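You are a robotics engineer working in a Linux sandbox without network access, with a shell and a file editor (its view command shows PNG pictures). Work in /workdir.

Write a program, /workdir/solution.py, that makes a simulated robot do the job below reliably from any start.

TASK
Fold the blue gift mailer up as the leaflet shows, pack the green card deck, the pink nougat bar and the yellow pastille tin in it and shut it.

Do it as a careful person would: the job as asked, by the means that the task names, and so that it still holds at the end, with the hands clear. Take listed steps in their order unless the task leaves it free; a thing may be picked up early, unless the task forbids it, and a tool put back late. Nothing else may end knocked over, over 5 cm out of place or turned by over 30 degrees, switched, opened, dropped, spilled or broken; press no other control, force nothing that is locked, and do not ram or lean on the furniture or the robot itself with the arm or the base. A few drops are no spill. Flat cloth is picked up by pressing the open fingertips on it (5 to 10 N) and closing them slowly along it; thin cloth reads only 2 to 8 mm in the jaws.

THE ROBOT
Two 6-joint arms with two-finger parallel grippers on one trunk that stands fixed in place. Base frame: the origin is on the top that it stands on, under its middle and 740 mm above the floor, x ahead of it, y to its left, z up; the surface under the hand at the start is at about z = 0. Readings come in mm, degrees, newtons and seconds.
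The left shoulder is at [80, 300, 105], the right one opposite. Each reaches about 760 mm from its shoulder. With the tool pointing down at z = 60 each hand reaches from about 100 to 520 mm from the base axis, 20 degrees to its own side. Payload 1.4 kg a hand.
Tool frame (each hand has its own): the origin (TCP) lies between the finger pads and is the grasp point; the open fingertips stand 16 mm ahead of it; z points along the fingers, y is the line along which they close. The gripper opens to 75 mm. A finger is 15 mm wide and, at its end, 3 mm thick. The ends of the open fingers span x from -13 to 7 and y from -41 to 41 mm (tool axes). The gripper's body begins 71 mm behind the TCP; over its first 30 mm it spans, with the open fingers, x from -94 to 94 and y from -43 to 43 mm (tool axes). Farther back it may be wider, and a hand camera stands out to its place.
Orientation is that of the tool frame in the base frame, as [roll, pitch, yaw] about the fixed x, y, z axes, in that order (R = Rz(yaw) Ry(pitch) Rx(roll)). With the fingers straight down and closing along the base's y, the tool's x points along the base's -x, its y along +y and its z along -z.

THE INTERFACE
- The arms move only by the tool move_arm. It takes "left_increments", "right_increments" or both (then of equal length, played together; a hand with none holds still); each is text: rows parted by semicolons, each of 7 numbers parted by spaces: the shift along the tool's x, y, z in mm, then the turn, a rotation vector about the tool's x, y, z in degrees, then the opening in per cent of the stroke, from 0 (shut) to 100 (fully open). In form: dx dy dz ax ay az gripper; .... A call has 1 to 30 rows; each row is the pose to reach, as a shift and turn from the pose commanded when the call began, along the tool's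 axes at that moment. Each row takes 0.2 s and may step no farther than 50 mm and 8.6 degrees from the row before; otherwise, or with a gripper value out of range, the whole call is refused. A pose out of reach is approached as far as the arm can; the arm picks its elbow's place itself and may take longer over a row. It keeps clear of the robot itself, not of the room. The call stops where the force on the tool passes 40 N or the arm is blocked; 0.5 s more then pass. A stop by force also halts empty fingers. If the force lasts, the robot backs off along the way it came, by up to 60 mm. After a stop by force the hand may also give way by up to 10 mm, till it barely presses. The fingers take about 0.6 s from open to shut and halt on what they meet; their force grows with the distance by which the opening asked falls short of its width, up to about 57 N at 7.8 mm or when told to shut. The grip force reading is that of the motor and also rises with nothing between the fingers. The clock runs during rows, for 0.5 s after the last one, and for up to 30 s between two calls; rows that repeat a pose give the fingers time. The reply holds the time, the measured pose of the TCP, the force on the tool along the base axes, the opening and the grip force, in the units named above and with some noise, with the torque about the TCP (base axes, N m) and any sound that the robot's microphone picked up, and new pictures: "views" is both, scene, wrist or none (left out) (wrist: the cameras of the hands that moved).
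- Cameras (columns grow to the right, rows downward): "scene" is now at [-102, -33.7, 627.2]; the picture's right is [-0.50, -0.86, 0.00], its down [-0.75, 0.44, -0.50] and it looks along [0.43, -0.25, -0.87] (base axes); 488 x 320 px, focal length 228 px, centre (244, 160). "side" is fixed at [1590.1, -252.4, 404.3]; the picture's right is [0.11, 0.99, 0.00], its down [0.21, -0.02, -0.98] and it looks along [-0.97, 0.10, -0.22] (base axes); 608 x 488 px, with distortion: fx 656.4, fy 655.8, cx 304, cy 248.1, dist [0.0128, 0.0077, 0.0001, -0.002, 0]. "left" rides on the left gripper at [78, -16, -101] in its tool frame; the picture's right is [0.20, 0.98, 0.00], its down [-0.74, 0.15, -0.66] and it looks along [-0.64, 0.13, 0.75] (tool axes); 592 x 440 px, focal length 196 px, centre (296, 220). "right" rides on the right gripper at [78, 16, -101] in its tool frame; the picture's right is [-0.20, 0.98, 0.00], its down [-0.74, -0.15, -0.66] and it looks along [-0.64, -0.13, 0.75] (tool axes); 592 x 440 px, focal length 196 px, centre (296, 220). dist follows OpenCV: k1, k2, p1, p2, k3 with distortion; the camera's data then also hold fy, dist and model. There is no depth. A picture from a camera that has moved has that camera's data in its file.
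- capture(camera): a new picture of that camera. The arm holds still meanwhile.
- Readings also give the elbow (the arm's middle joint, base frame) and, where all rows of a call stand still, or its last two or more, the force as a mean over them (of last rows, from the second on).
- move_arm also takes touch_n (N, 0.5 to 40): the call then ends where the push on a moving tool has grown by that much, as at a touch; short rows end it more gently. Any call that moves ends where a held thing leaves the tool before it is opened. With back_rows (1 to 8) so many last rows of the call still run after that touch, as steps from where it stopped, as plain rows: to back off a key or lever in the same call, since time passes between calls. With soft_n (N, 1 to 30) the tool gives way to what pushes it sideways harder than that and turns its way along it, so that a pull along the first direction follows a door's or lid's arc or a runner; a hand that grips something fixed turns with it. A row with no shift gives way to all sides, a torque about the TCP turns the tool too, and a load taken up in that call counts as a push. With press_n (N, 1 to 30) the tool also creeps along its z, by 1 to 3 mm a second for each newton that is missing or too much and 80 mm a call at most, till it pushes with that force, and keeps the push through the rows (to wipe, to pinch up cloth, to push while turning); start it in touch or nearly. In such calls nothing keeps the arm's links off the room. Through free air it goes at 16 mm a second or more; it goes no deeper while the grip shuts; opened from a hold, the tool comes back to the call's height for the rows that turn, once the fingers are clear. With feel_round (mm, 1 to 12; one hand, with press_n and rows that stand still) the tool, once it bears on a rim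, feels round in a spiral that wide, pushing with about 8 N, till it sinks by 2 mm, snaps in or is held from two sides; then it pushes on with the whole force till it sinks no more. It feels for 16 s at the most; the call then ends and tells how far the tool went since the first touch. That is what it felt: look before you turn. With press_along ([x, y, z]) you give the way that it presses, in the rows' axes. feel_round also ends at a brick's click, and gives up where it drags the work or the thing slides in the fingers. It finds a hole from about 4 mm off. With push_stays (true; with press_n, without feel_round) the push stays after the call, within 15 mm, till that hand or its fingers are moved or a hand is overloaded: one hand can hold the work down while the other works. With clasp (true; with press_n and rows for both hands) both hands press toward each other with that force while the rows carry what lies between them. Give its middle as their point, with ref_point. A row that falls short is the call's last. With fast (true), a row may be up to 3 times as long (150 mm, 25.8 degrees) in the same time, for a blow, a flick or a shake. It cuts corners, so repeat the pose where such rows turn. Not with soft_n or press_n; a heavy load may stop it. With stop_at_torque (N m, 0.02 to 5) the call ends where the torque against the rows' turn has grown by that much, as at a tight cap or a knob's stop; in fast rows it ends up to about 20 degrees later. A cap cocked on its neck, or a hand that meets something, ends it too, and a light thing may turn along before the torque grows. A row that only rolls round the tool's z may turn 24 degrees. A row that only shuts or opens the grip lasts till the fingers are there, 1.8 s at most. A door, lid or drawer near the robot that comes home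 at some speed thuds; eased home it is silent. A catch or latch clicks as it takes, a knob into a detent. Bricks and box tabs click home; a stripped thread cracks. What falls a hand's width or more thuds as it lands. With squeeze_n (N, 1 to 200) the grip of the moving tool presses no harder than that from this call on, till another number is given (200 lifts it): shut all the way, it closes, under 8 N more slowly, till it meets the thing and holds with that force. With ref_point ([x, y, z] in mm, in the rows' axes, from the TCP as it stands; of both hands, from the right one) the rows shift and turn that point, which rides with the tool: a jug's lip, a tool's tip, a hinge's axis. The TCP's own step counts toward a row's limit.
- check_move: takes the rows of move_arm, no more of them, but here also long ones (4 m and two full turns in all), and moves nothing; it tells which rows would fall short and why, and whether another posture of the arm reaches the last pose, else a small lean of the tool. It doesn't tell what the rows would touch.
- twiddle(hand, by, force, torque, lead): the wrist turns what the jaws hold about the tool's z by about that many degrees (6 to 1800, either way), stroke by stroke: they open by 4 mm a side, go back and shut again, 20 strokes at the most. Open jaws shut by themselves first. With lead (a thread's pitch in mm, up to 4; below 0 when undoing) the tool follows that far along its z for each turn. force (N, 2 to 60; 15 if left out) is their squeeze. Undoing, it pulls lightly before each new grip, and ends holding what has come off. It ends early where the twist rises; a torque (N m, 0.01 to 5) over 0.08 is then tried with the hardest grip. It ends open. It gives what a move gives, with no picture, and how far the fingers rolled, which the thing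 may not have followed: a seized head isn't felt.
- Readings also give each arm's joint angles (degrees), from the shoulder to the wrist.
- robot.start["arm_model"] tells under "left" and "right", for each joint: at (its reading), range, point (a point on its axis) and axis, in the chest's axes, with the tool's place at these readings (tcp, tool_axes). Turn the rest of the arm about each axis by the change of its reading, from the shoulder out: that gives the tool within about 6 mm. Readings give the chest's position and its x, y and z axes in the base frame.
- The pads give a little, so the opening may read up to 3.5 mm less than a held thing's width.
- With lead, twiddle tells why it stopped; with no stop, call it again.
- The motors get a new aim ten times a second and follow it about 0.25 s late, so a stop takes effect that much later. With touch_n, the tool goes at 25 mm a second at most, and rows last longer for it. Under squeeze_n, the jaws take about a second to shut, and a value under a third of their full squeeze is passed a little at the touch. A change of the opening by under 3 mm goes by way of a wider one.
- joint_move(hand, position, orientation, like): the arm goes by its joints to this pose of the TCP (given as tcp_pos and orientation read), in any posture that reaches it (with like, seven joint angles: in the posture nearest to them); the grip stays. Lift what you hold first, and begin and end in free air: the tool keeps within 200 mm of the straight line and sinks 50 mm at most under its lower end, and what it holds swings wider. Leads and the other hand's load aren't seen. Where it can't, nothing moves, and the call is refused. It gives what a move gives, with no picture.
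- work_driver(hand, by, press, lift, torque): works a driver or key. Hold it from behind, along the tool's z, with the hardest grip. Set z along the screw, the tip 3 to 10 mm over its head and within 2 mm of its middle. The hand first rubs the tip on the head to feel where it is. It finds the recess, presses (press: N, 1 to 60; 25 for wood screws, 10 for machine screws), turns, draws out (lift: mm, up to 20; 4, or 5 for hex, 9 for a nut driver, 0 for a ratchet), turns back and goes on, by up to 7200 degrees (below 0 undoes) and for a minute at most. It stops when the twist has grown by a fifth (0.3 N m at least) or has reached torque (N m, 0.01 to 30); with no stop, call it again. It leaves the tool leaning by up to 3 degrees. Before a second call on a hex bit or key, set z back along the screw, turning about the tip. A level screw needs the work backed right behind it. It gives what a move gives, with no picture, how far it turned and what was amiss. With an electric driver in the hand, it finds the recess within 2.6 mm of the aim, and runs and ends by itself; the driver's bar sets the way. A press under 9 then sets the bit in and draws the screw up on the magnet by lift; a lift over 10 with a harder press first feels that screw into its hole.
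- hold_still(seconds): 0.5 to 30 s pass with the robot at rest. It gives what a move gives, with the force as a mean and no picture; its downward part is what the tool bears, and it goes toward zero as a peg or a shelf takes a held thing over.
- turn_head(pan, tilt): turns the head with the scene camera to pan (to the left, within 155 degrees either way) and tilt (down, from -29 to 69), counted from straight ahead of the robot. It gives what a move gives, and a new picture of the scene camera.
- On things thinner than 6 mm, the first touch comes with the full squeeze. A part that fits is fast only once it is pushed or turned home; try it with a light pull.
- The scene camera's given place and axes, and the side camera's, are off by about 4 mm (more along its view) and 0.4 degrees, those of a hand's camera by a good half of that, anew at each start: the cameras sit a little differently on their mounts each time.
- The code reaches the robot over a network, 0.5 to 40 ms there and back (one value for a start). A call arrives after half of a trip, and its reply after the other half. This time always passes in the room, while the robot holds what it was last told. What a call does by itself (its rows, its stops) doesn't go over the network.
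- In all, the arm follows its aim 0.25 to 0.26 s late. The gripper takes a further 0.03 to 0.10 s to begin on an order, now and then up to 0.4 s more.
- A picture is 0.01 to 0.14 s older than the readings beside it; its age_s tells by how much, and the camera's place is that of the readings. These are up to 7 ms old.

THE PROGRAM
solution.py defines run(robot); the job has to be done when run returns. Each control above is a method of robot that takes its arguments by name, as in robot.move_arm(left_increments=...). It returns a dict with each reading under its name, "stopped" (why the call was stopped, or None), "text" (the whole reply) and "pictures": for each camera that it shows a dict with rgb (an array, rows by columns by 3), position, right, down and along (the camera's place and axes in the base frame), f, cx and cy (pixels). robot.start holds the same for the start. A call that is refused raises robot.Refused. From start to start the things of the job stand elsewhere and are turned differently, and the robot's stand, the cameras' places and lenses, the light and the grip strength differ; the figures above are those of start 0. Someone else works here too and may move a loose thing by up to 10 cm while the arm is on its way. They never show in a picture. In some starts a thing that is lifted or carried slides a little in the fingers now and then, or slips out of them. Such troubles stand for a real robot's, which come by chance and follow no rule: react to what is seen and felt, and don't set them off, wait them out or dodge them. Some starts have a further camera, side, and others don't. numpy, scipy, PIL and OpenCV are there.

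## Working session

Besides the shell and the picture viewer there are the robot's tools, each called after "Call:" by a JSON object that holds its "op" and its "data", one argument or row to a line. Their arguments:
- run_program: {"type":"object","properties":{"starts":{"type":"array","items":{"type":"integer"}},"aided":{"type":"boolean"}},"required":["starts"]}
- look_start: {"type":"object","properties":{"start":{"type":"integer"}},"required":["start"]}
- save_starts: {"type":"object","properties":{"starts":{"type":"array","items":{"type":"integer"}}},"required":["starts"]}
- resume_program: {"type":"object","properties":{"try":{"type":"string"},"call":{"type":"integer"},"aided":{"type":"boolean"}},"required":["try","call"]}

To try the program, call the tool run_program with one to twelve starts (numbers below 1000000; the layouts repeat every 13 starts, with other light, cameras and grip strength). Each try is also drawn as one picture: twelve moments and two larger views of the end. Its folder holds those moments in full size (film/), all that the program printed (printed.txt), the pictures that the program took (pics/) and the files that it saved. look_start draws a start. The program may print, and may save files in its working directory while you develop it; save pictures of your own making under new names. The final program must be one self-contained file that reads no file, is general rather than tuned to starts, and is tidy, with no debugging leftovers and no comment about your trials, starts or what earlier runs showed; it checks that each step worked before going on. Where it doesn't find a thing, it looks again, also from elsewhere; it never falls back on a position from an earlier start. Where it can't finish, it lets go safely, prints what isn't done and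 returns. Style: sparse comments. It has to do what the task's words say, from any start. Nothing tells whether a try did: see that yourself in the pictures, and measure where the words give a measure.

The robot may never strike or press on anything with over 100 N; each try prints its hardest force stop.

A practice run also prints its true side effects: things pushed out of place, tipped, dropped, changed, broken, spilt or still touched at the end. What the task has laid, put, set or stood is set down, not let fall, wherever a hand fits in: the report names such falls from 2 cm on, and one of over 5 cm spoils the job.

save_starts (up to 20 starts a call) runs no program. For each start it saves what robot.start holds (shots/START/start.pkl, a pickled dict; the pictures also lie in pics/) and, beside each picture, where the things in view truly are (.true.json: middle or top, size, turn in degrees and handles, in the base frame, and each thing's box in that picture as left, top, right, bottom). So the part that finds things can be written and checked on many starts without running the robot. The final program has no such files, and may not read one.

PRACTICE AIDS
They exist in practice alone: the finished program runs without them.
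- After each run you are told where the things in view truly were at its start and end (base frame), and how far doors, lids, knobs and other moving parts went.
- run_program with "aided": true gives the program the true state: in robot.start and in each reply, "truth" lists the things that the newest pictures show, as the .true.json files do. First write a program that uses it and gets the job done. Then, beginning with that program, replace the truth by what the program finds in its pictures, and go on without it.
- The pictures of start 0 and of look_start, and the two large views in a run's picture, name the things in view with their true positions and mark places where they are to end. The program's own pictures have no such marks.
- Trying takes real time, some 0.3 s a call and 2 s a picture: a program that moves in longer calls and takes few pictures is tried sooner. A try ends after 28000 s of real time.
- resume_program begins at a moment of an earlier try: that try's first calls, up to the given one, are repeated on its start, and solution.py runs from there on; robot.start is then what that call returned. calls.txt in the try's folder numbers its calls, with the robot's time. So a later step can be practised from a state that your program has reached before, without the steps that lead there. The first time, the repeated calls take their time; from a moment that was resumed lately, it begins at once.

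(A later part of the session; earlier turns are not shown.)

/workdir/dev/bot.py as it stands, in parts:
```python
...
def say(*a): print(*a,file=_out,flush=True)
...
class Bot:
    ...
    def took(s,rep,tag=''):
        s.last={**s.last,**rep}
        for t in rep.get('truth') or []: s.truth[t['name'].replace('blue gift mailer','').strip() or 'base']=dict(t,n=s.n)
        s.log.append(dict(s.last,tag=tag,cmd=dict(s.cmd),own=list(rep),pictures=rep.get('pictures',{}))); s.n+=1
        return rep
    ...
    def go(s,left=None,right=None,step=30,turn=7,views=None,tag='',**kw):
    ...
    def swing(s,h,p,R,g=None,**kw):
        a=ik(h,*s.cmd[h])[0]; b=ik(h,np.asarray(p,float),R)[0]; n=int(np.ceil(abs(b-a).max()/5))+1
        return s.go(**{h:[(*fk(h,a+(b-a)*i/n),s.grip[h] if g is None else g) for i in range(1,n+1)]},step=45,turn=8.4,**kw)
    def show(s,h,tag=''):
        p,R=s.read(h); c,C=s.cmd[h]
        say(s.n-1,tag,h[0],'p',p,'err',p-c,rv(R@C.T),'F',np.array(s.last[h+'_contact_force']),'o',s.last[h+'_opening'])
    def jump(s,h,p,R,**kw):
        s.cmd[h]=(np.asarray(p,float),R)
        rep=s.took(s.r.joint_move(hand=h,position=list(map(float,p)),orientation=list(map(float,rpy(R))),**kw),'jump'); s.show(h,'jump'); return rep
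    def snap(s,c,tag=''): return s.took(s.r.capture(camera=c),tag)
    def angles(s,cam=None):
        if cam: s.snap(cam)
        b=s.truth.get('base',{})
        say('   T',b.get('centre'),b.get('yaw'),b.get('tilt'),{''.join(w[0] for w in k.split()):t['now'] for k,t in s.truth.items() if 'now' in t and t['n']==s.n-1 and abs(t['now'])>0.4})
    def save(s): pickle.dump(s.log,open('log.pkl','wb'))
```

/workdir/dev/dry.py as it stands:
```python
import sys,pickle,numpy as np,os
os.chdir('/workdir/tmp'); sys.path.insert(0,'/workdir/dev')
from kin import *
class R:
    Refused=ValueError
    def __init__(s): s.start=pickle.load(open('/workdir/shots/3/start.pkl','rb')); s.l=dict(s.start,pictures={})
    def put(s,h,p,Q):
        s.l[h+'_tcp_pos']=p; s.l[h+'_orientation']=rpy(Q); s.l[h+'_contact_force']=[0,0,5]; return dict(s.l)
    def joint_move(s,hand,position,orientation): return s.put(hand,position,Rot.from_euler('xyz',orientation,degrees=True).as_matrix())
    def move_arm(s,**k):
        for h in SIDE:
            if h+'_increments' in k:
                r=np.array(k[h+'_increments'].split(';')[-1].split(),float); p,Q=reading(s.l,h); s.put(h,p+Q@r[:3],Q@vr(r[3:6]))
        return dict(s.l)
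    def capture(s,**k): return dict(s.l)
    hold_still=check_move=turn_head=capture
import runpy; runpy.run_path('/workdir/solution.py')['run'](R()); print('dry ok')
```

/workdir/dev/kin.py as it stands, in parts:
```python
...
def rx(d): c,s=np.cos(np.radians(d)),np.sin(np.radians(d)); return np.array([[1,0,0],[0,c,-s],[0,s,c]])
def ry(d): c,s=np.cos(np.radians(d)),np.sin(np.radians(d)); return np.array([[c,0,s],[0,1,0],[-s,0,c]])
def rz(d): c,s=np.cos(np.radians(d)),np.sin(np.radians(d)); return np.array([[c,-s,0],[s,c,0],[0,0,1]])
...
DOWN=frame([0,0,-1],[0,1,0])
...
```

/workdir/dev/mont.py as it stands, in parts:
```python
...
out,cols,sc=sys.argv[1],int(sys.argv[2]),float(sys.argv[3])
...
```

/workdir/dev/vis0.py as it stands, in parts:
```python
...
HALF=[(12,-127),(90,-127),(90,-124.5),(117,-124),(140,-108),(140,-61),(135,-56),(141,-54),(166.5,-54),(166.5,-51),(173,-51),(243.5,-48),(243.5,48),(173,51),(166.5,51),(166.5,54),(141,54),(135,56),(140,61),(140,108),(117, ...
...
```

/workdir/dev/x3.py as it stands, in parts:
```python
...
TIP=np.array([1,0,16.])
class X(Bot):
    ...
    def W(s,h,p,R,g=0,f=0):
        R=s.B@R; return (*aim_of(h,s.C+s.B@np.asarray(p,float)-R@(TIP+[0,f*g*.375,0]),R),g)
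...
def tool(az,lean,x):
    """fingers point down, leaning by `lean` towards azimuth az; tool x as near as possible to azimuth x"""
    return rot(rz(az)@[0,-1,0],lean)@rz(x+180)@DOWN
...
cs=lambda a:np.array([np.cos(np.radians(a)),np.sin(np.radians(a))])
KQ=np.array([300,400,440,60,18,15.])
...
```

View /workdir/tmp/a.png

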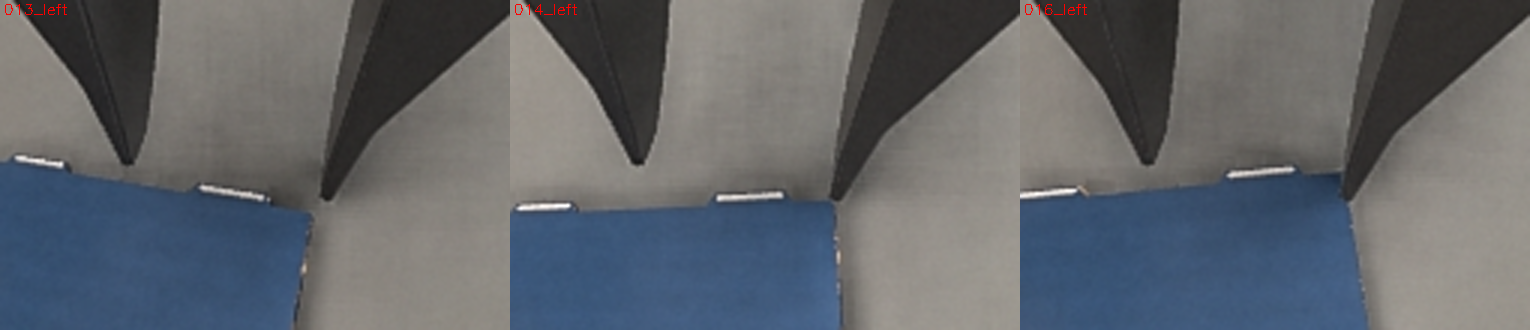

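```bash
cd /workdir && cat > dev/e8.py <<'E'
def run(robot):
    b=X(robot); W=b.W; show=b.show; b.show=lambda *a:None
    def w(p,R,g=0,pt=(1,0,16)):
        return W('left',np.array(p,float)+R@(TIP-pt),R,g/.75)
    def L(*ws,**k):
        b.go(left=[w(*x) for x in ws],**k)
        if k.get('views'): show('left'); b.angles()
    def up(): return sum(b.truth[k]['now'] for k in('left outer wall','left wall top','left inner wall'))>1.5
    def land(y,R,g,A):
        L(([-255,y,35],R,g,A),([-249,y,8],R,g,A))
        for z in np.arange(2,-6,-1.5):
            L(([-249,y,z],R,g,A)); F=b.last['left_contact_force'][2]
            if F>4.5: break
        z0=z+F/2.4
        L(([-249,y,z0],R,g,A)); L(([-236,y,z0],R,g,A),step=3); show('left'); return z0
    def two():
        say('two'); g=48; O=lambda yaw,roll,lean: rz(yaw)@rx(roll)@tool(0,lean,0)
        A=(6,25,16); B=(6,-25,16)
        z0=land(-43,O(5,3,0),g,A)
        L(([-236,-43,z0+6],O(5,-2,0),g,A),step=2,views='wrist')
        L(([-236,-43,z0+16],O(5,-14,3),g,A),step=2.5,views='wrist')
        if not up(): return
        L(([-233,6,z0+4],O(-10,-14,8),g,B),turn=3,views='wrist')
        L(([-233,6,z0+10],O(-12,-14,28),g,B),([-225,6,z0+12],O(-15,0,28),g,B),([-220,20,z0+14],O(0,0,28),g,B),views='wrist')
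        return up()
    def one():
        say('one'); O=lambda yaw,roll,lean: rz(yaw)@ry(-lean)@rx(roll)@tool(0,0,-90)
        A=(-4,0,16); B=(6,0,16)
        z0=land(5,O(-8,0,5),0,A)
        L(([-235,5,z0+18],O(-8,0,5),0,A),step=3,views='wrist')
        if not up(): return
        L(([-235,5,z0+18],O(-8,35,5),0,A),views='wrist')
        L(([-235,5,z0+18],O(15,35,10),0,A),([-235,5,z0+18],O(15,35,40),0,A),views='wrist')
        L(([-220,0,z0+14],O(0,0,50),0,B),views='wrist')
        return up()
    try:
        b.jump('right',[230,-300,130],DOWN); b.jump('left',[300,300,130],DOWN)
        Rr=tool(160,30,-20)
        b.swing('right',*W('right',[80,0,30],Rr)); b.go(right=[W('right',[80,0,0],Rr)],step=10)
        a=one(); L(([-265,0,30],tool(0,30,-90)))
        if not (two() or a and one()): return
        R=tool(0,50,-90)
        L(([-215,0,20],R),([-148,0,15],tool(0,62,-90)),step=12,views='scene')
        arc=lambda a,l:([-93-55*cs(a)[0],0,55*cs(a)[1]],tool(0,l,-90))
        L(arc(30,60),arc(45,60),step=8,views='scene'); L(arc(10,65),step=12,views='scene')
        L(arc(30,60),arc(60,55),arc(90,40),step=8,views='scene'); L(arc(60,55),arc(10,65),step=12,views='scene')
        b.took(robot.hold_still(seconds=4)); b.angles('scene')
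        L(arc(30,60),arc(60,55),arc(90,40),arc(120,20),step=8,views='scene'); L(arc(90,40),arc(60,55),arc(20,65),step=12,views='scene')
        L(arc(60,55),arc(90,40),arc(120,20),arc(145,10),step=8,views='scene'); b.snap('side'); L(arc(120,20),arc(90,40),arc(60,55),arc(30,65),step=12,views='scene')
        b.took(robot.hold_still(seconds=8)); b.angles('scene')
    finally: b.save()
E
cat dev/kin.py dev/bot.py dev/x3.py dev/e8.py > solution.py; sed 's/def up(): return .*/def up(): return True/' solution.py > tmp/s.py; sed 's#/workdir/solution.py#/workdir/tmp/s.py#' dev/dry.py | python3 - 2>&1 | tail -2
```

```text
dry ok
```

Call:
{"op": "run_program", "data": {
  "starts": [3],
  "aided": true
}}

```text
start 3: the program ran to its end; ended at 70 s after 39 calls; force stops 4, the hardest at 42 N; side effects: gift box is still touched; picture: runs/009_start3/film.png
truly, at the start (base frame, mm): blue gift mailer middle [184.0, 52.0, 2.0], turned -112.0 degrees; green card deck middle [422.0, 190.0, 8.0], turned 55.0 degrees; blue gift mailer inside top [188.0, 50.0, 3.0], turned -112.0 degrees; pink nougat bar middle [229.0, -412.0, 8.0], turned 85.0 degrees; yellow pastille tin middle [254.0, -214.0, 8.0], turned 125.0 degrees; mailer leaflet middle [428.0, -342.0, 133.0], turned -94.0 degrees; blue gift mailer left inner wall middle [262.0, 246.0, 2.0], turned to 0.0 degrees (shut 90.0, open 0.0); blue gift mailer left wall top middle [248.0, 209.0, 2.0], turned to 0.0 degrees (shut 90.0, open 0.0); blue gift mailer right lid wing middle [309.0, -116.0, 2.0], turned to 0.0 degrees (shut 90.0, open 0.0); blue gift mailer left back ear middle [309.0, 124.0, 2.0], turned to 0.0 degrees (shut 90.0, open 0.0); blue gift mailer left outer wall middle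 [233.0, 172.0, 2.0], turned to -0.0 degrees (shut 90.0, open 0.0); blue gift mailer left lid wing middle [391.0, 86.0, 2.0], turned to 0.0 degrees (shut 90.0, open 0.0); blue gift mailer right back ear middle [224.0, -87.0, 2.0], turned to 0.0 degrees (shut 90.0, open 0.0); blue gift mailer right inner wall middle [106.0, -142.0, 2.0], turned to 0.0 degrees (shut 90.0, open 0.0); blue gift mailer right wall top middle [121.0, -106.0, 2.0], turned to 0.0 degrees (shut 90.0, open 0.0); blue gift mailer left front ear middle [144.0, 191.0, 2.0], turned to -0.0 degrees (shut 90.0, open 0.0)
truly, at the end (base frame, mm): blue gift mailer middle [169.0, -21.0, 2.0], turned -109.0 degrees; green card deck middle [422.0, 190.0, 8.0], turned 55.0 degrees; blue gift mailer inside top [173.0, -23.0, 3.0], turned -109.0 degrees; pink nougat bar middle [229.0, -412.0, 8.0], turned 85.0 degrees; yellow pastille tin middle [255.0, -215.0, 8.0], turned 125.0 degrees; blue gift mailer left inner wall middle [223.0, 137.0, 85.0], turned to -26.3 degrees (shut 90.0, open 0.0); blue gift mailer front wall middle [84.0, 8.0, 2.0], turned to 0.3 degrees (shut 90.0, open 0.0); blue gift mailer left wall top middle [212.0, 105.0, 67.0], turned to -6.7 degrees (shut 90.0, open 0.0); blue gift mailer right outer wall middle [127.0, -144.0, 2.0], turned to 0.0 degrees (shut 90.0, open 0.0); blue gift mailer left outer wall middle [205.0, 85.0, 33.0], turned to 58.8 degrees (shut 90.0, open 0.0); blue gift mailer back wall middle [255.0, -51.0, 2.0], turned to -0.0 degrees (shut 90.0, open 0.0); blue gift mailer right front ear middle [48.0, -100.0, 2.0], turned to 0.3 degrees (shut 90.0, open 0.0); blue gift mailer right back ear middle [216.0, -158.0, 2.0], turned to 0.2 degrees (shut 90.0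, open 0.0); blue gift mailer left front ear middle [122.0, 115.0, 2.0], turned to 0.2 degrees (shut 90.0, open 0.0); blue gift mailer left back ear middle [290.0, 57.0, 2.0], turned to 0.5 degrees (shut 90.0, open 0.0); blue gift mailer right wall top middle [114.0, -182.0, 2.0], turned to -0.0 degrees (shut 90.0, open 0.0)
truly, parts that move: blue gift mailer left inner wall turns from 90 (shut) to 0 (open) degrees: 0 at the start, -64.6 to 6.6 on the way, -26.3 at the end; blue gift mailer left wall top turns from 90 (shut) to 0 (open) degrees: 0 at the start, -21.9 to 8.5 on the way, -6.7 at the end; blue gift mailer right lid wing turns from 90 (shut) to 0 (open) degrees: 0 at the start, 0 to 0 on the way, 0 at the end; blue gift mailer left back ear turns from 90 (shut) to 0 (open) degrees: 0 at the start, 0 to 0.5 on the way, 0.5 at the end; blue gift mailer left outer wall turns from 90 (shut) to 0 (open) degrees: -0 at the start, -0 to 125.5 on the way, 58.8 at the end; blue gift mailer left lid wing turns from 90 (shut) to 0 (open) degrees: 0 at the start, 0 to 0 on the way, 0 at the end; blue gift mailer right back ear turns from 90 (shut) to 0 (open) degrees: 0 at the start, 0 to 0.3 on the way, 0.2 at the end; blue gift mailer right inner wall turns from 90 (shut) to 0 (open) degrees: 0 at the start, 0 to 0 on the way, -0 at the end
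```

```bash
/workdir/o | sed 's/T \[.*\] /T /'
```

```text
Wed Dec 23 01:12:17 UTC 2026
runs/009_start3
one
9  l tip [-246.2    0.4    2.3] err [-9.5  0.4 -0.2] F [-4.4  1.7  1.3] o 0.0
10  l tip [-237.3    0.4   19.3] err [-1.6  0.3 -1.3] F [-0.2  0.2 -0.8] o 0.0
   T -112.0 0 {'liw': 1.1, 'lwt': 1.0}
11  l tip [-234.8   -0.1   16.8] err [ 0.5 -1.  -0.9] F [-0.2  0.9  1.1] o 0.0
   T -112.0 0 {'liw': 1.1, 'lwt': 1.0}
   NOTE {'left hand out of reach, approached as far as the arm can': "row 3 (row 3: the arm would meet the robot's body; short by 1.0 mm and 8.0 degrees)"}
STOP None
12  l tip [-234.1    0.3   17.6] err [0. 0. 0.] F [0.5 1.7 1.4] o 0.0
   T -112.0 0 {'liw': 1.1, 'lwt': 1.0}
13  l tip [-220.7    6.4   17.6] err [-0.7  1.4  1. ] F [ 1.  -1.7 -0.1] o 0.0
   T -112.0 0 {'liw': 1.1, 'lwt': 1.0}
two
21  l tip [-252.8  -18.2    1.9] err [-9.6  0.4  0.1] F [-5.8 -0.9  7.7] o 48.4
22  l tip [-252.7  -18.7    3.3] err [-9.6 -0.2 -2.2] F [-2.2 -1.3 -1.2] o 48.4
   T -112.0 0 {'liw': 0.9, 'lwt': 1.0, 'low': 1.1}
23  l tip [-251.9  -18.9    7.9] err [-8.8  0.4 -2.2] F [-2.6 -3.1  0.4] o 48.4
   T -112.0 0 {'liw': 2.0, 'lwt': 2.3, 'low': 3.6}
24  l tip [-253.   -16.6    8.7] err [-10.9   0.6  -1.1] F [-5.8 -2.2  6.4] o 48.0
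   T -112.0 0 {'liw': 2.2, 'lwt': 2.4, 'low': 2.8}
25  l tip [-245.2  -16.9    4.1] err [-20.8 -11.9  -8. ] F [-18.7  -6.9  16.6] o 47.7
   T -112.0 0 {'liw': 4.7, 'lwt': 4.1}
STOP stopped in row 3 (left hand): the force on the tool passed its limit at 40 N (the readings are from after the stop); the commanded pose is now the measured one
26  l tip [-246.5   -7.8    3.2] err [0. 0. 0.] F [-1.4 -1.2  3.3] o 0.0
   T -115.0 0 {'liw': 4.4, 'lwt': 4.6, 'low': 1.1}
STOP stopped in row 6 (left hand): the force on the tool passed its limit at 40 N (the readings are from after the stop); the commanded pose is now the measured one
27  l tip [-238.8   -4.9    3. ] err [0. 0. 0.] F [-6.   0.5  7.8] o 0.0
   T -114.0 0 {'liw': 5.1, 'lwt': 5.3, 'low': 1.0}
STOP stopped in row 4 (left hand): the force on the tool passed its limit at 42 N (the readings are from after the stop); the commanded pose is now the measured one
28  l tip [-232.7   -3.3    2.7] err [0. 0. 0.] F [-8.1  0.6  7.6] o 0.0
   T -114.0 0 {'liw': 4.5, 'lwt': 4.6, 'low': 1.4}
STOP stopped in row 4 (left hand): the force on the tool passed its limit at 40 N (the readings are from after the stop); the commanded pose is now the measured one
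29  l tip [-229.7   -2.6    2.1] err [0. 0. 0.] F [-5.9  1.   8. ] o 0.0
   T -114.0 0 {'liw': 4.7, 'lwt': 4.8, 'low': 0.9}
30  l tip [-144.    -2.1    8.7] err [ 3.2 -2.1 -0.9] F [-0.2 -0.3  0.2] o 0.0
   T -112.0 0 {'liw': 6.6, 'lwt': 8.5, 'lbe': 0.5, 'low': 11.6}
   T -112.0 0 {'liw': 6.4, 'lwt': 8.4, 'lbe': 0.5, 'low': 11.9}
33  l tip [-54.6   0.   56.5] err [10.9  0.   8.9] F [-1.4 -0.6  6.5] o 0.0
   T -112.0 0 {'liw': -23.4, 'lwt': -21.9, 'lbe': 0.5, 'low': 105.2}
34  l tip [-141.9   -0.8   18.7] err [ 2.8 -0.8 -0.1] F [0.9 0.2 1.3] o 0.0
   T -112.0 0 {'liw': -9.9, 'lwt': -5.9, 'lbe': 0.5, 'low': 48.6}
35  l tip [-44.8  -0.3  33.2] err [ 3.1 -0.3  1.7] F [-2.  -2.8  0.7] o 0.0
   T -109.0 0 {'liw': -64.6, 'lwt': -21.3, 'lbe': 0.5, 'low': 125.5}
37  l tip [-139.2   -1.4   28.3] err [ 1.4 -1.4  0.8] F [-0.2  0.3  1. ] o 0.0
   T -109.0 0 {'liw': -26.3, 'lwt': -6.7, 'lbe': 0.5, 'low': 58.8}
   T -109.0 0 {'liw': -26.3, 'lwt': -6.7, 'lbe': 0.5, 'low': 58.8}
```

```bash
cd /workdir
cat > dev/e9.py <<'E'
def run(robot):
    X.C=np.array([169,-21,0.]); X.B=rz(-109)
    b=X(robot); W=b.W; show=b.show; b.show=lambda *a:None
    def L(*ws,**k):
        b.go(left=[W('left',*x) for x in ws],**k)
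        if k.get('views'): show('left'); b.angles()
    def wait(t): b.took(robot.hold_still(seconds=t)); show('left')
    try:
        Rr=tool(160,30,-20)
        b.go(right=[(b.cmd['right'][0]+[0,0,30],)])
        b.jump('right',*W('right',[80,90,40],Rr)); b.go(right=[W('right',[60,90,1],Rr)],step=10)
        b.jump('left',*W('left',[-200,0,60],tool(0,45,-90)))
        arc=lambda a,l,r=55:([-93-r*cs(a)[0],0,r*cs(a)[1]+3],tool(0,l,-90))
        over=[arc(60,55),arc(90,40),arc(120,20)]; back=over[::-1]+[arc(35,60)]
        L(arc(35,60),*over,step=15,views='scene'); wait(15); L(*back,step=20,views='scene')
        L(*(over+back)*3,step=25,views='scene')
        L(*over,arc(150,10),step=15,views='scene'); L(*back,step=20,views='scene')
        L(*over,arc(150,10),arc(165,5),step=15,views='scene'); L(arc(173,5),views='scene'); L(arc(180,5),views='scene'); L(arc(150,10),*back,step=20,views='scene')
        L(*over,arc(150,10),arc(170,5),arc(170,5,15),arc(180,5,15),step=15,views='scene'); wait(3); L(arc(150,10,20),*back,step=20,views='scene')
    finally: b.save()
E
cat dev/kin.py dev/bot.py dev/x3.py dev/e9.py > solution.py; python3 dev/dry.py 2>&1 | tail -2
```

```text
    ~~~~~~^^^^^^^^^^^^^^^^^^^^^^^^^^^^^^^^^^^
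TypeError: Bot.jump() takes 4 positional arguments but 5 were given
```

Call:
{"op": "resume_program", "data": {
  "try": "009_start3",
  "call": 37,
  "aided": true
}}

```text
start 3: the program crashed; ended at 62 s after 1 calls; force stops 4, the hardest at 42 N; side effects: none; picture: runs/010_start3/film.png
truly, at the start (base frame, mm): blue gift mailer middle [184.0, 52.0, 2.0], turned -112.0 degrees; green card deck middle [422.0, 190.0, 8.0], turned 55.0 degrees; blue gift mailer inside top [188.0, 50.0, 3.0], turned -112.0 degrees; pink nougat bar middle [229.0, -412.0, 8.0], turned 85.0 degrees; yellow pastille tin middle [254.0, -214.0, 8.0], turned 125.0 degrees; mailer leaflet middle [428.0, -342.0, 133.0], turned -94.0 degrees; blue gift mailer left inner wall middle [262.0, 246.0, 2.0], turned to 0.0 degrees (shut 90.0, open 0.0); blue gift mailer left wall top middle [248.0, 209.0, 2.0], turned to 0.0 degrees (shut 90.0, open 0.0); blue gift mailer right lid wing middle [309.0, -116.0, 2.0], turned to 0.0 degrees (shut 90.0, open 0.0); blue gift mailer left back ear middle [309.0, 124.0, 2.0], turned to 0.0 degrees (shut 90.0, open 0.0); blue gift mailer left outer wall middle [233.0, 172.0, 2.0], turned to -0.0 degrees (shut 90.0, open 0.0); blue gift mailer left lid wing middle [391.0, 86.0, 2.0], turned to 0.0 degrees (shut 90.0, open 0.0); blue gift mailer right back ear middle [224.0, -87.0, 2.0], turned to 0.0 degrees (shut 90.0, open 0.0); blue gift mailer right inner wall middle [106.0, -142.0, 2.0], turned to 0.0 degrees (shut 90.0, open 0.0); blue gift mailer right wall top middle [121.0, -106.0, 2.0], turned to 0.0 degrees (shut 90.0, open 0.0); blue gift mailer left front ear middle [144.0, 191.0, 2.0], turned to -0.0 degrees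 (shut 90.0, open 0.0)
truly, at the end (base frame, mm): blue gift mailer middle [169.0, -21.0, 2.0], turned -109.0 degrees; green card deck middle [422.0, 190.0, 8.0], turned 55.0 degrees; blue gift mailer inside top [173.0, -23.0, 3.0], turned -109.0 degrees; pink nougat bar middle [229.0, -412.0, 8.0], turned 85.0 degrees; yellow pastille tin middle [255.0, -215.0, 8.0], turned 125.0 degrees; blue gift mailer left inner wall middle [223.0, 137.0, 85.0], turned to -26.3 degrees (shut 90.0, open 0.0); blue gift mailer front wall middle [84.0, 8.0, 2.0], turned to 0.3 degrees (shut 90.0, open 0.0); blue gift mailer left wall top middle [212.0, 105.0, 67.0], turned to -6.7 degrees (shut 90.0, open 0.0); blue gift mailer left outer wall middle [205.0, 85.0, 33.0], turned to 58.8 degrees (shut 90.0, open 0.0); blue gift mailer right outer wall middle [127.0, -144.0, 2.0], turned to 0.0 degrees (shut 90.0, open 0.0); blue gift mailer back wall middle [255.0, -51.0, 2.0], turned to -0.0 degrees (shut 90.0, open 0.0); blue gift mailer right front ear middle [48.0, -100.0, 2.0], turned to 0.3 degrees (shut 90.0, open 0.0); blue gift mailer left front ear middle [122.0, 115.0, 2.0], turned to 0.2 degrees (shut 90.0, open 0.0); blue gift mailer left back ear middle [290.0, 57.0, 2.0], turned to 0.5 degrees (shut 90.0, open 0.0); blue gift mailer right back ear middle [216.0, -158.0, 2.0], turned to 0.2 degrees (shut 90.0, open 0.0); blue gift mailer right wall top middle [114.0, -182.0, 2.0], turned to -0.0 degrees (shut 90.0, open 0.0)
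truly, parts that move: blue gift mailer left inner wall turns from 90 (shut) to 0 (open) degrees: 0 at the start, -64.6 to 6.6 on the way, -26.3 at the end; blue gift mailer left wall top turns from 90 (shut) to 0 (open) degrees: 0 at the start, -21.9 to 8.5 on the way, -6.7 at the end; blue gift mailer right lid wing turns from 90 (shut) to 0 (open) degrees: 0 at the start, 0 to 0 on the way, 0 at the end; blue gift mailer left back ear turns from 90 (shut) to 0 (open) degrees: 0 at the start, 0 to 0.5 on the way, 0.5 at the end; blue gift mailer left outer wall turns from 90 (shut) to 0 (open) degrees: -0 at the start, -0 to 125.5 on the way, 58.8 at the end; blue gift mailer left lid wing turns from 90 (shut) to 0 (open) degrees: 0 at the start, 0 to 0 on the way, 0 at the end; blue gift mailer right back ear turns from 90 (shut) to 0 (open) degrees: 0 at the start, 0 to 0.3 on the way, 0.2 at the end; blue gift mailer right inner wall turns from 90 (shut) to 0 (open) degrees: 0 at the start, 0 to 0 on the way, -0 at the end
Traceback (most recent call last):
  File "solution.py", line 144, in run
    b.jump('right',*W('right',[80,90,40],Rr)); b.go(right=[W('right',[60,90,1],Rr)],step=10)
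    ~~~~~~^^^^^^^^^^^^^^^^^^^^^^^^^^^^^^^^^^^
TypeError: Bot.jump() takes 4 positional arguments but 5 were given
```

```bash
/workdir/o | sed 's/T \[.*\] /T /'
```

```text
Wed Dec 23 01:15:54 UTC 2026
runs/010_start3
```

```bash
cd /workdir && sed -i 's/def jump(s,h,p,R,\*\*kw)/def jump(s,h,p,R,g=None,**kw)/' dev/bot.py && cat dev/kin.py dev/bot.py dev/x3.py dev/e9.py > solution.py; python3 dev/dry.py 2>&1 | tail -2
```

```text
dry ok
```

Call:
{"op": "resume_program", "data": {
  "try": "009_start3",
  "call": 37,
  "aided": true
}}

```text
start 3: the program ran to its end; ended at 121 s after 18 calls; force stops 3, the hardest at 50 N; side effects: gift box back is still touched; picture: runs/011_start3/film.png
truly, at the start (base frame, mm): blue gift mailer middle [184.0, 52.0, 2.0], turned -112.0 degrees; green card deck middle [422.0, 190.0, 8.0], turned 55.0 degrees; blue gift mailer inside top [188.0, 50.0, 3.0], turned -112.0 degrees; pink nougat bar middle [229.0, -412.0, 8.0], turned 85.0 degrees; yellow pastille tin middle [254.0, -214.0, 8.0], turned 125.0 degrees; mailer leaflet middle [428.0, -342.0, 133.0], turned -94.0 degrees; blue gift mailer left inner wall middle [262.0, 246.0, 2.0], turned to 0.0 degrees (shut 90.0, open 0.0); blue gift mailer left wall top middle [248.0, 209.0, 2.0], turned to 0.0 degrees (shut 90.0, open 0.0); blue gift mailer right lid wing middle [309.0, -116.0, 2.0], turned to 0.0 degrees (shut 90.0, open 0.0); blue gift mailer left back ear middle [309.0, 124.0, 2.0], turned to 0.0 degrees (shut 90.0, open 0.0); blue gift mailer left outer wall middle [233.0, 172.0, 2.0], turned to -0.0 degrees (shut 90.0, open 0.0); blue gift mailer left lid wing middle [391.0, 86.0, 2.0], turned to 0.0 degrees (shut 90.0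, open 0.0); blue gift mailer right back ear middle [224.0, -87.0, 2.0], turned to 0.0 degrees (shut 90.0, open 0.0); blue gift mailer right inner wall middle [106.0, -142.0, 2.0], turned to 0.0 degrees (shut 90.0, open 0.0); blue gift mailer right wall top middle [121.0, -106.0, 2.0], turned to 0.0 degrees (shut 90.0, open 0.0); blue gift mailer left front ear middle [144.0, 191.0, 2.0], turned to -0.0 degrees (shut 90.0, open 0.0)
truly, at the end (base frame, mm): blue gift mailer middle [167.0, -24.0, 2.0], turned -106.0 degrees; green card deck middle [422.0, 190.0, 8.0], turned 55.0 degrees; blue gift mailer inside top [170.0, -26.0, 3.0], turned -106.0 degrees; pink nougat bar middle [229.0, -412.0, 8.0], turned 85.0 degrees; yellow pastille tin middle [257.0, -218.0, 8.0], turned 126.0 degrees; blue gift mailer left outer wall middle [194.0, 71.0, 38.0], turned to 81.2 degrees (shut 90.0, open 0.0); blue gift mailer right back ear middle [221.0, -158.0, 2.0], turned to 0.4 degrees (shut 90.0, open 0.0); blue gift mailer left wall top middle [195.0, 77.0, 77.0], turned to -6.5 degrees (shut 90.0, open 0.0); blue gift mailer back wall middle [254.0, -49.0, 2.0], turned to -0.0 degrees (shut 90.0, open 0.0); blue gift mailer left inner wall middle [202.0, 100.0, 108.0], turned to -24.9 degrees (shut 90.0, open 0.0); blue gift mailer left back ear middle [283.0, 61.0, 2.0], turned to 0.6 degrees (shut 90.0, open 0.0); blue gift mailer right lid wing middle [309.0, -178.0, 2.0], turned to 0.0 degrees (shut 90.0, open 0.0); blue gift mailer right outer wall middle [131.0, -150.0, 2.0], turned to 0.2 degrees (shut 90.0, open 0.0); blue gift mailer left front ear middle [112.0, 110.0, 2.0], turned to 0.2 degrees (shut 90.0, open 0.0); blue gift mailer lid middle [339.0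, -73.0, 2.0], turned to 0.1 degrees (shut 90.0, open 0.0); blue gift mailer right wall top middle [120.0, -188.0, 2.0], turned to -0.0 degrees (shut 90.0, open 0.0)
truly, parts that move: blue gift mailer left inner wall turns from 90 (shut) to 0 (open) degrees: 0 at the start, -45.7 to 0 on the way, -24.9 at the end; blue gift mailer left wall top turns from 90 (shut) to 0 (open) degrees: 0 at the start, -12.9 to 0 on the way, -6.5 at the end; blue gift mailer right lid wing turns from 90 (shut) to 0 (open) degrees: 0 at the start, 0 to 0.1 on the way, 0 at the end; blue gift mailer left back ear turns from 90 (shut) to 0 (open) degrees: 0 at the start, 0 to 0.6 on the way, 0.6 at the end; blue gift mailer left outer wall turns from 90 (shut) to 0 (open) degrees: -0 at the start, -0 to 143.1 on the way, 81.2 at the end; blue gift mailer left lid wing turns from 90 (shut) to 0 (open) degrees: 0 at the start, 0 to 0 on the way, 0 at the end; blue gift mailer right back ear turns from 90 (shut) to 0 (open) degrees: 0 at the start, 0 to 0.4 on the way, 0.4 at the end; blue gift mailer right inner wall turns from 90 (shut) to 0 (open) degrees: 0 at the start, 0 to 0 on the way, 0 at the end
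```

```bash
/workdir/o | sed "s/'lbe': 0.., //"
```

```text
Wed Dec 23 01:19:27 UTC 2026
runs/011_start3
5  l tip [-63.1   1.   52. ] err [2.4 1.  1.4] F [-1.1 -0.4  1. ] o 0.0
   T [172.0, -17.0, 2.0] -109.0 0 {'liw': -40.7, 'lwt': -11.2, 'low': 129.4, 'lbe': 0.5}
6  l tip [-63.    1.   52.1] err [2.5 1.  1.5] F [-0.4  0.2  2.1] o 0.0
7  l tip [-137.8   -1.    34.8] err [ 0.2 -1.   0.2] F [ 0.6 -1.7  1.6] o 0.0
   T [173.0, -16.0, 2.0] -109.0 0 {'liw': -45.7, 'lwt': -12.9, 'low': 77.1, 'lbe': 0.5}
9  l tip [-138.3   -0.4   33.4] err [-0.2 -0.4 -1.1] F [ 1.3 -1.8  0.3] o 0.0
   T [173.0, -16.0, 2.0] -109.0 0 {'liw': -23.8, 'lwt': -5.9, 'low': 74.5, 'lbe': 0.5}
10  l tip [-53.4  -2.1  37.1] err [-8.  -2.1  6.6] F [-7.5  3.4 22.4] o 0.0
   T [173.0, -16.0, 2.0] -109.0 0 {'liw': -23.6, 'lwt': -5.8, 'low': 142.6, 'lbe': 0.5}
11  l tip [-138.7   -0.9   34. ] err [-0.6 -0.9 -0.6] F [ 0.6 -1.6  0.3] o 0.0
   T [173.0, -16.0, 2.0] -109.0 0 {'liw': -23.6, 'lwt': -5.8, 'low': 77.4, 'lbe': 0.5}
12  l tip [-54.5  -3.6  31.3] err [-14.7  -3.6  14.1] F [-10.3   4.3  38. ] o 0.0
   T [173.0, -16.0, 2.0] -109.0 0 {'liw': -23.5, 'lwt': -5.8, 'low': 143.1, 'lbe': 0.5}
STOP stopped in row 1 (left hand): the force on the tool passed its limit at 50 N (the readings are from after the stop); the commanded pose is now the measured one
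13  l tip [-58.5  -4.9  35.5] err [0. 0. 0.] F [-2.4  2.6 11.7] o 0.0
   T [172.0, -17.0, 2.0] -109.0 0 {'liw': -23.7, 'lwt': -5.9, 'low': 141.4, 'lbe': 0.6}
   NOTE {'left hand out of reach, approached as far as the arm can': 'row 2 (row 2: the arm would meet the other arm; short by 14.0 mm and 1.0 degrees)'}
STOP stopped in row 2 (left hand): the force on the tool passed its limit at 47 N (the readings are from after the stop); the commanded pose is now the measured one
14  l tip [-63.5  -9.1  32.6] err [0. 0. 0.] F [-2.6  1.   7.9] o 0.0
   T [172.0, -17.0, 2.0] -109.0 0 {'liw': -23.9, 'lwt': -6.0, 'low': 140.5, 'lbe': 0.6}
15  l tip [-131.8    0.9   29. ] err [ 6.3  0.9 -5.5] F [ 1.7 -1.9  0.3] o 0.0
   T [171.0, -19.0, 2.0] -108.0 0 {'liw': -24.2, 'lwt': -6.2, 'low': 80.7, 'lbe': 0.6}
   NOTE {'left hand out of reach, approached as far as the arm can': 'row 13 (row 13: the arm would meet the other arm; short by 5.0 mm and 1.0 degrees)'}
STOP stopped in row 14 (left hand): the force on the tool passed its limit at 45 N (the readings are from after the stop); the commanded pose is now the measured one
16  l tip [-53.6  -4.6  34.7] err [0. 0. 0.] F [-4.2 -0.2  5. ] o 0.0
   T [167.0, -23.0, 2.0] -106.0 0 {'liw': -24.2, 'lwt': -6.1, 'low': 140.6, 'lbe': 0.6}
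17  l tip [-53.9  -4.4  35.2] err [-0.3  0.2  0.5] F [-1.4  0.   4. ] o 0.0
18  l tip [-134.     1.3   31.4] err [ 4.   1.3 -3.1] F [ 1.2 -0.5  1.5] o 0.0
   T [167.0, -24.0, 2.0] -106.0 0 {'liw': -24.9, 'lwt': -6.5, 'low': 81.2, 'lbe': 0.6}
```

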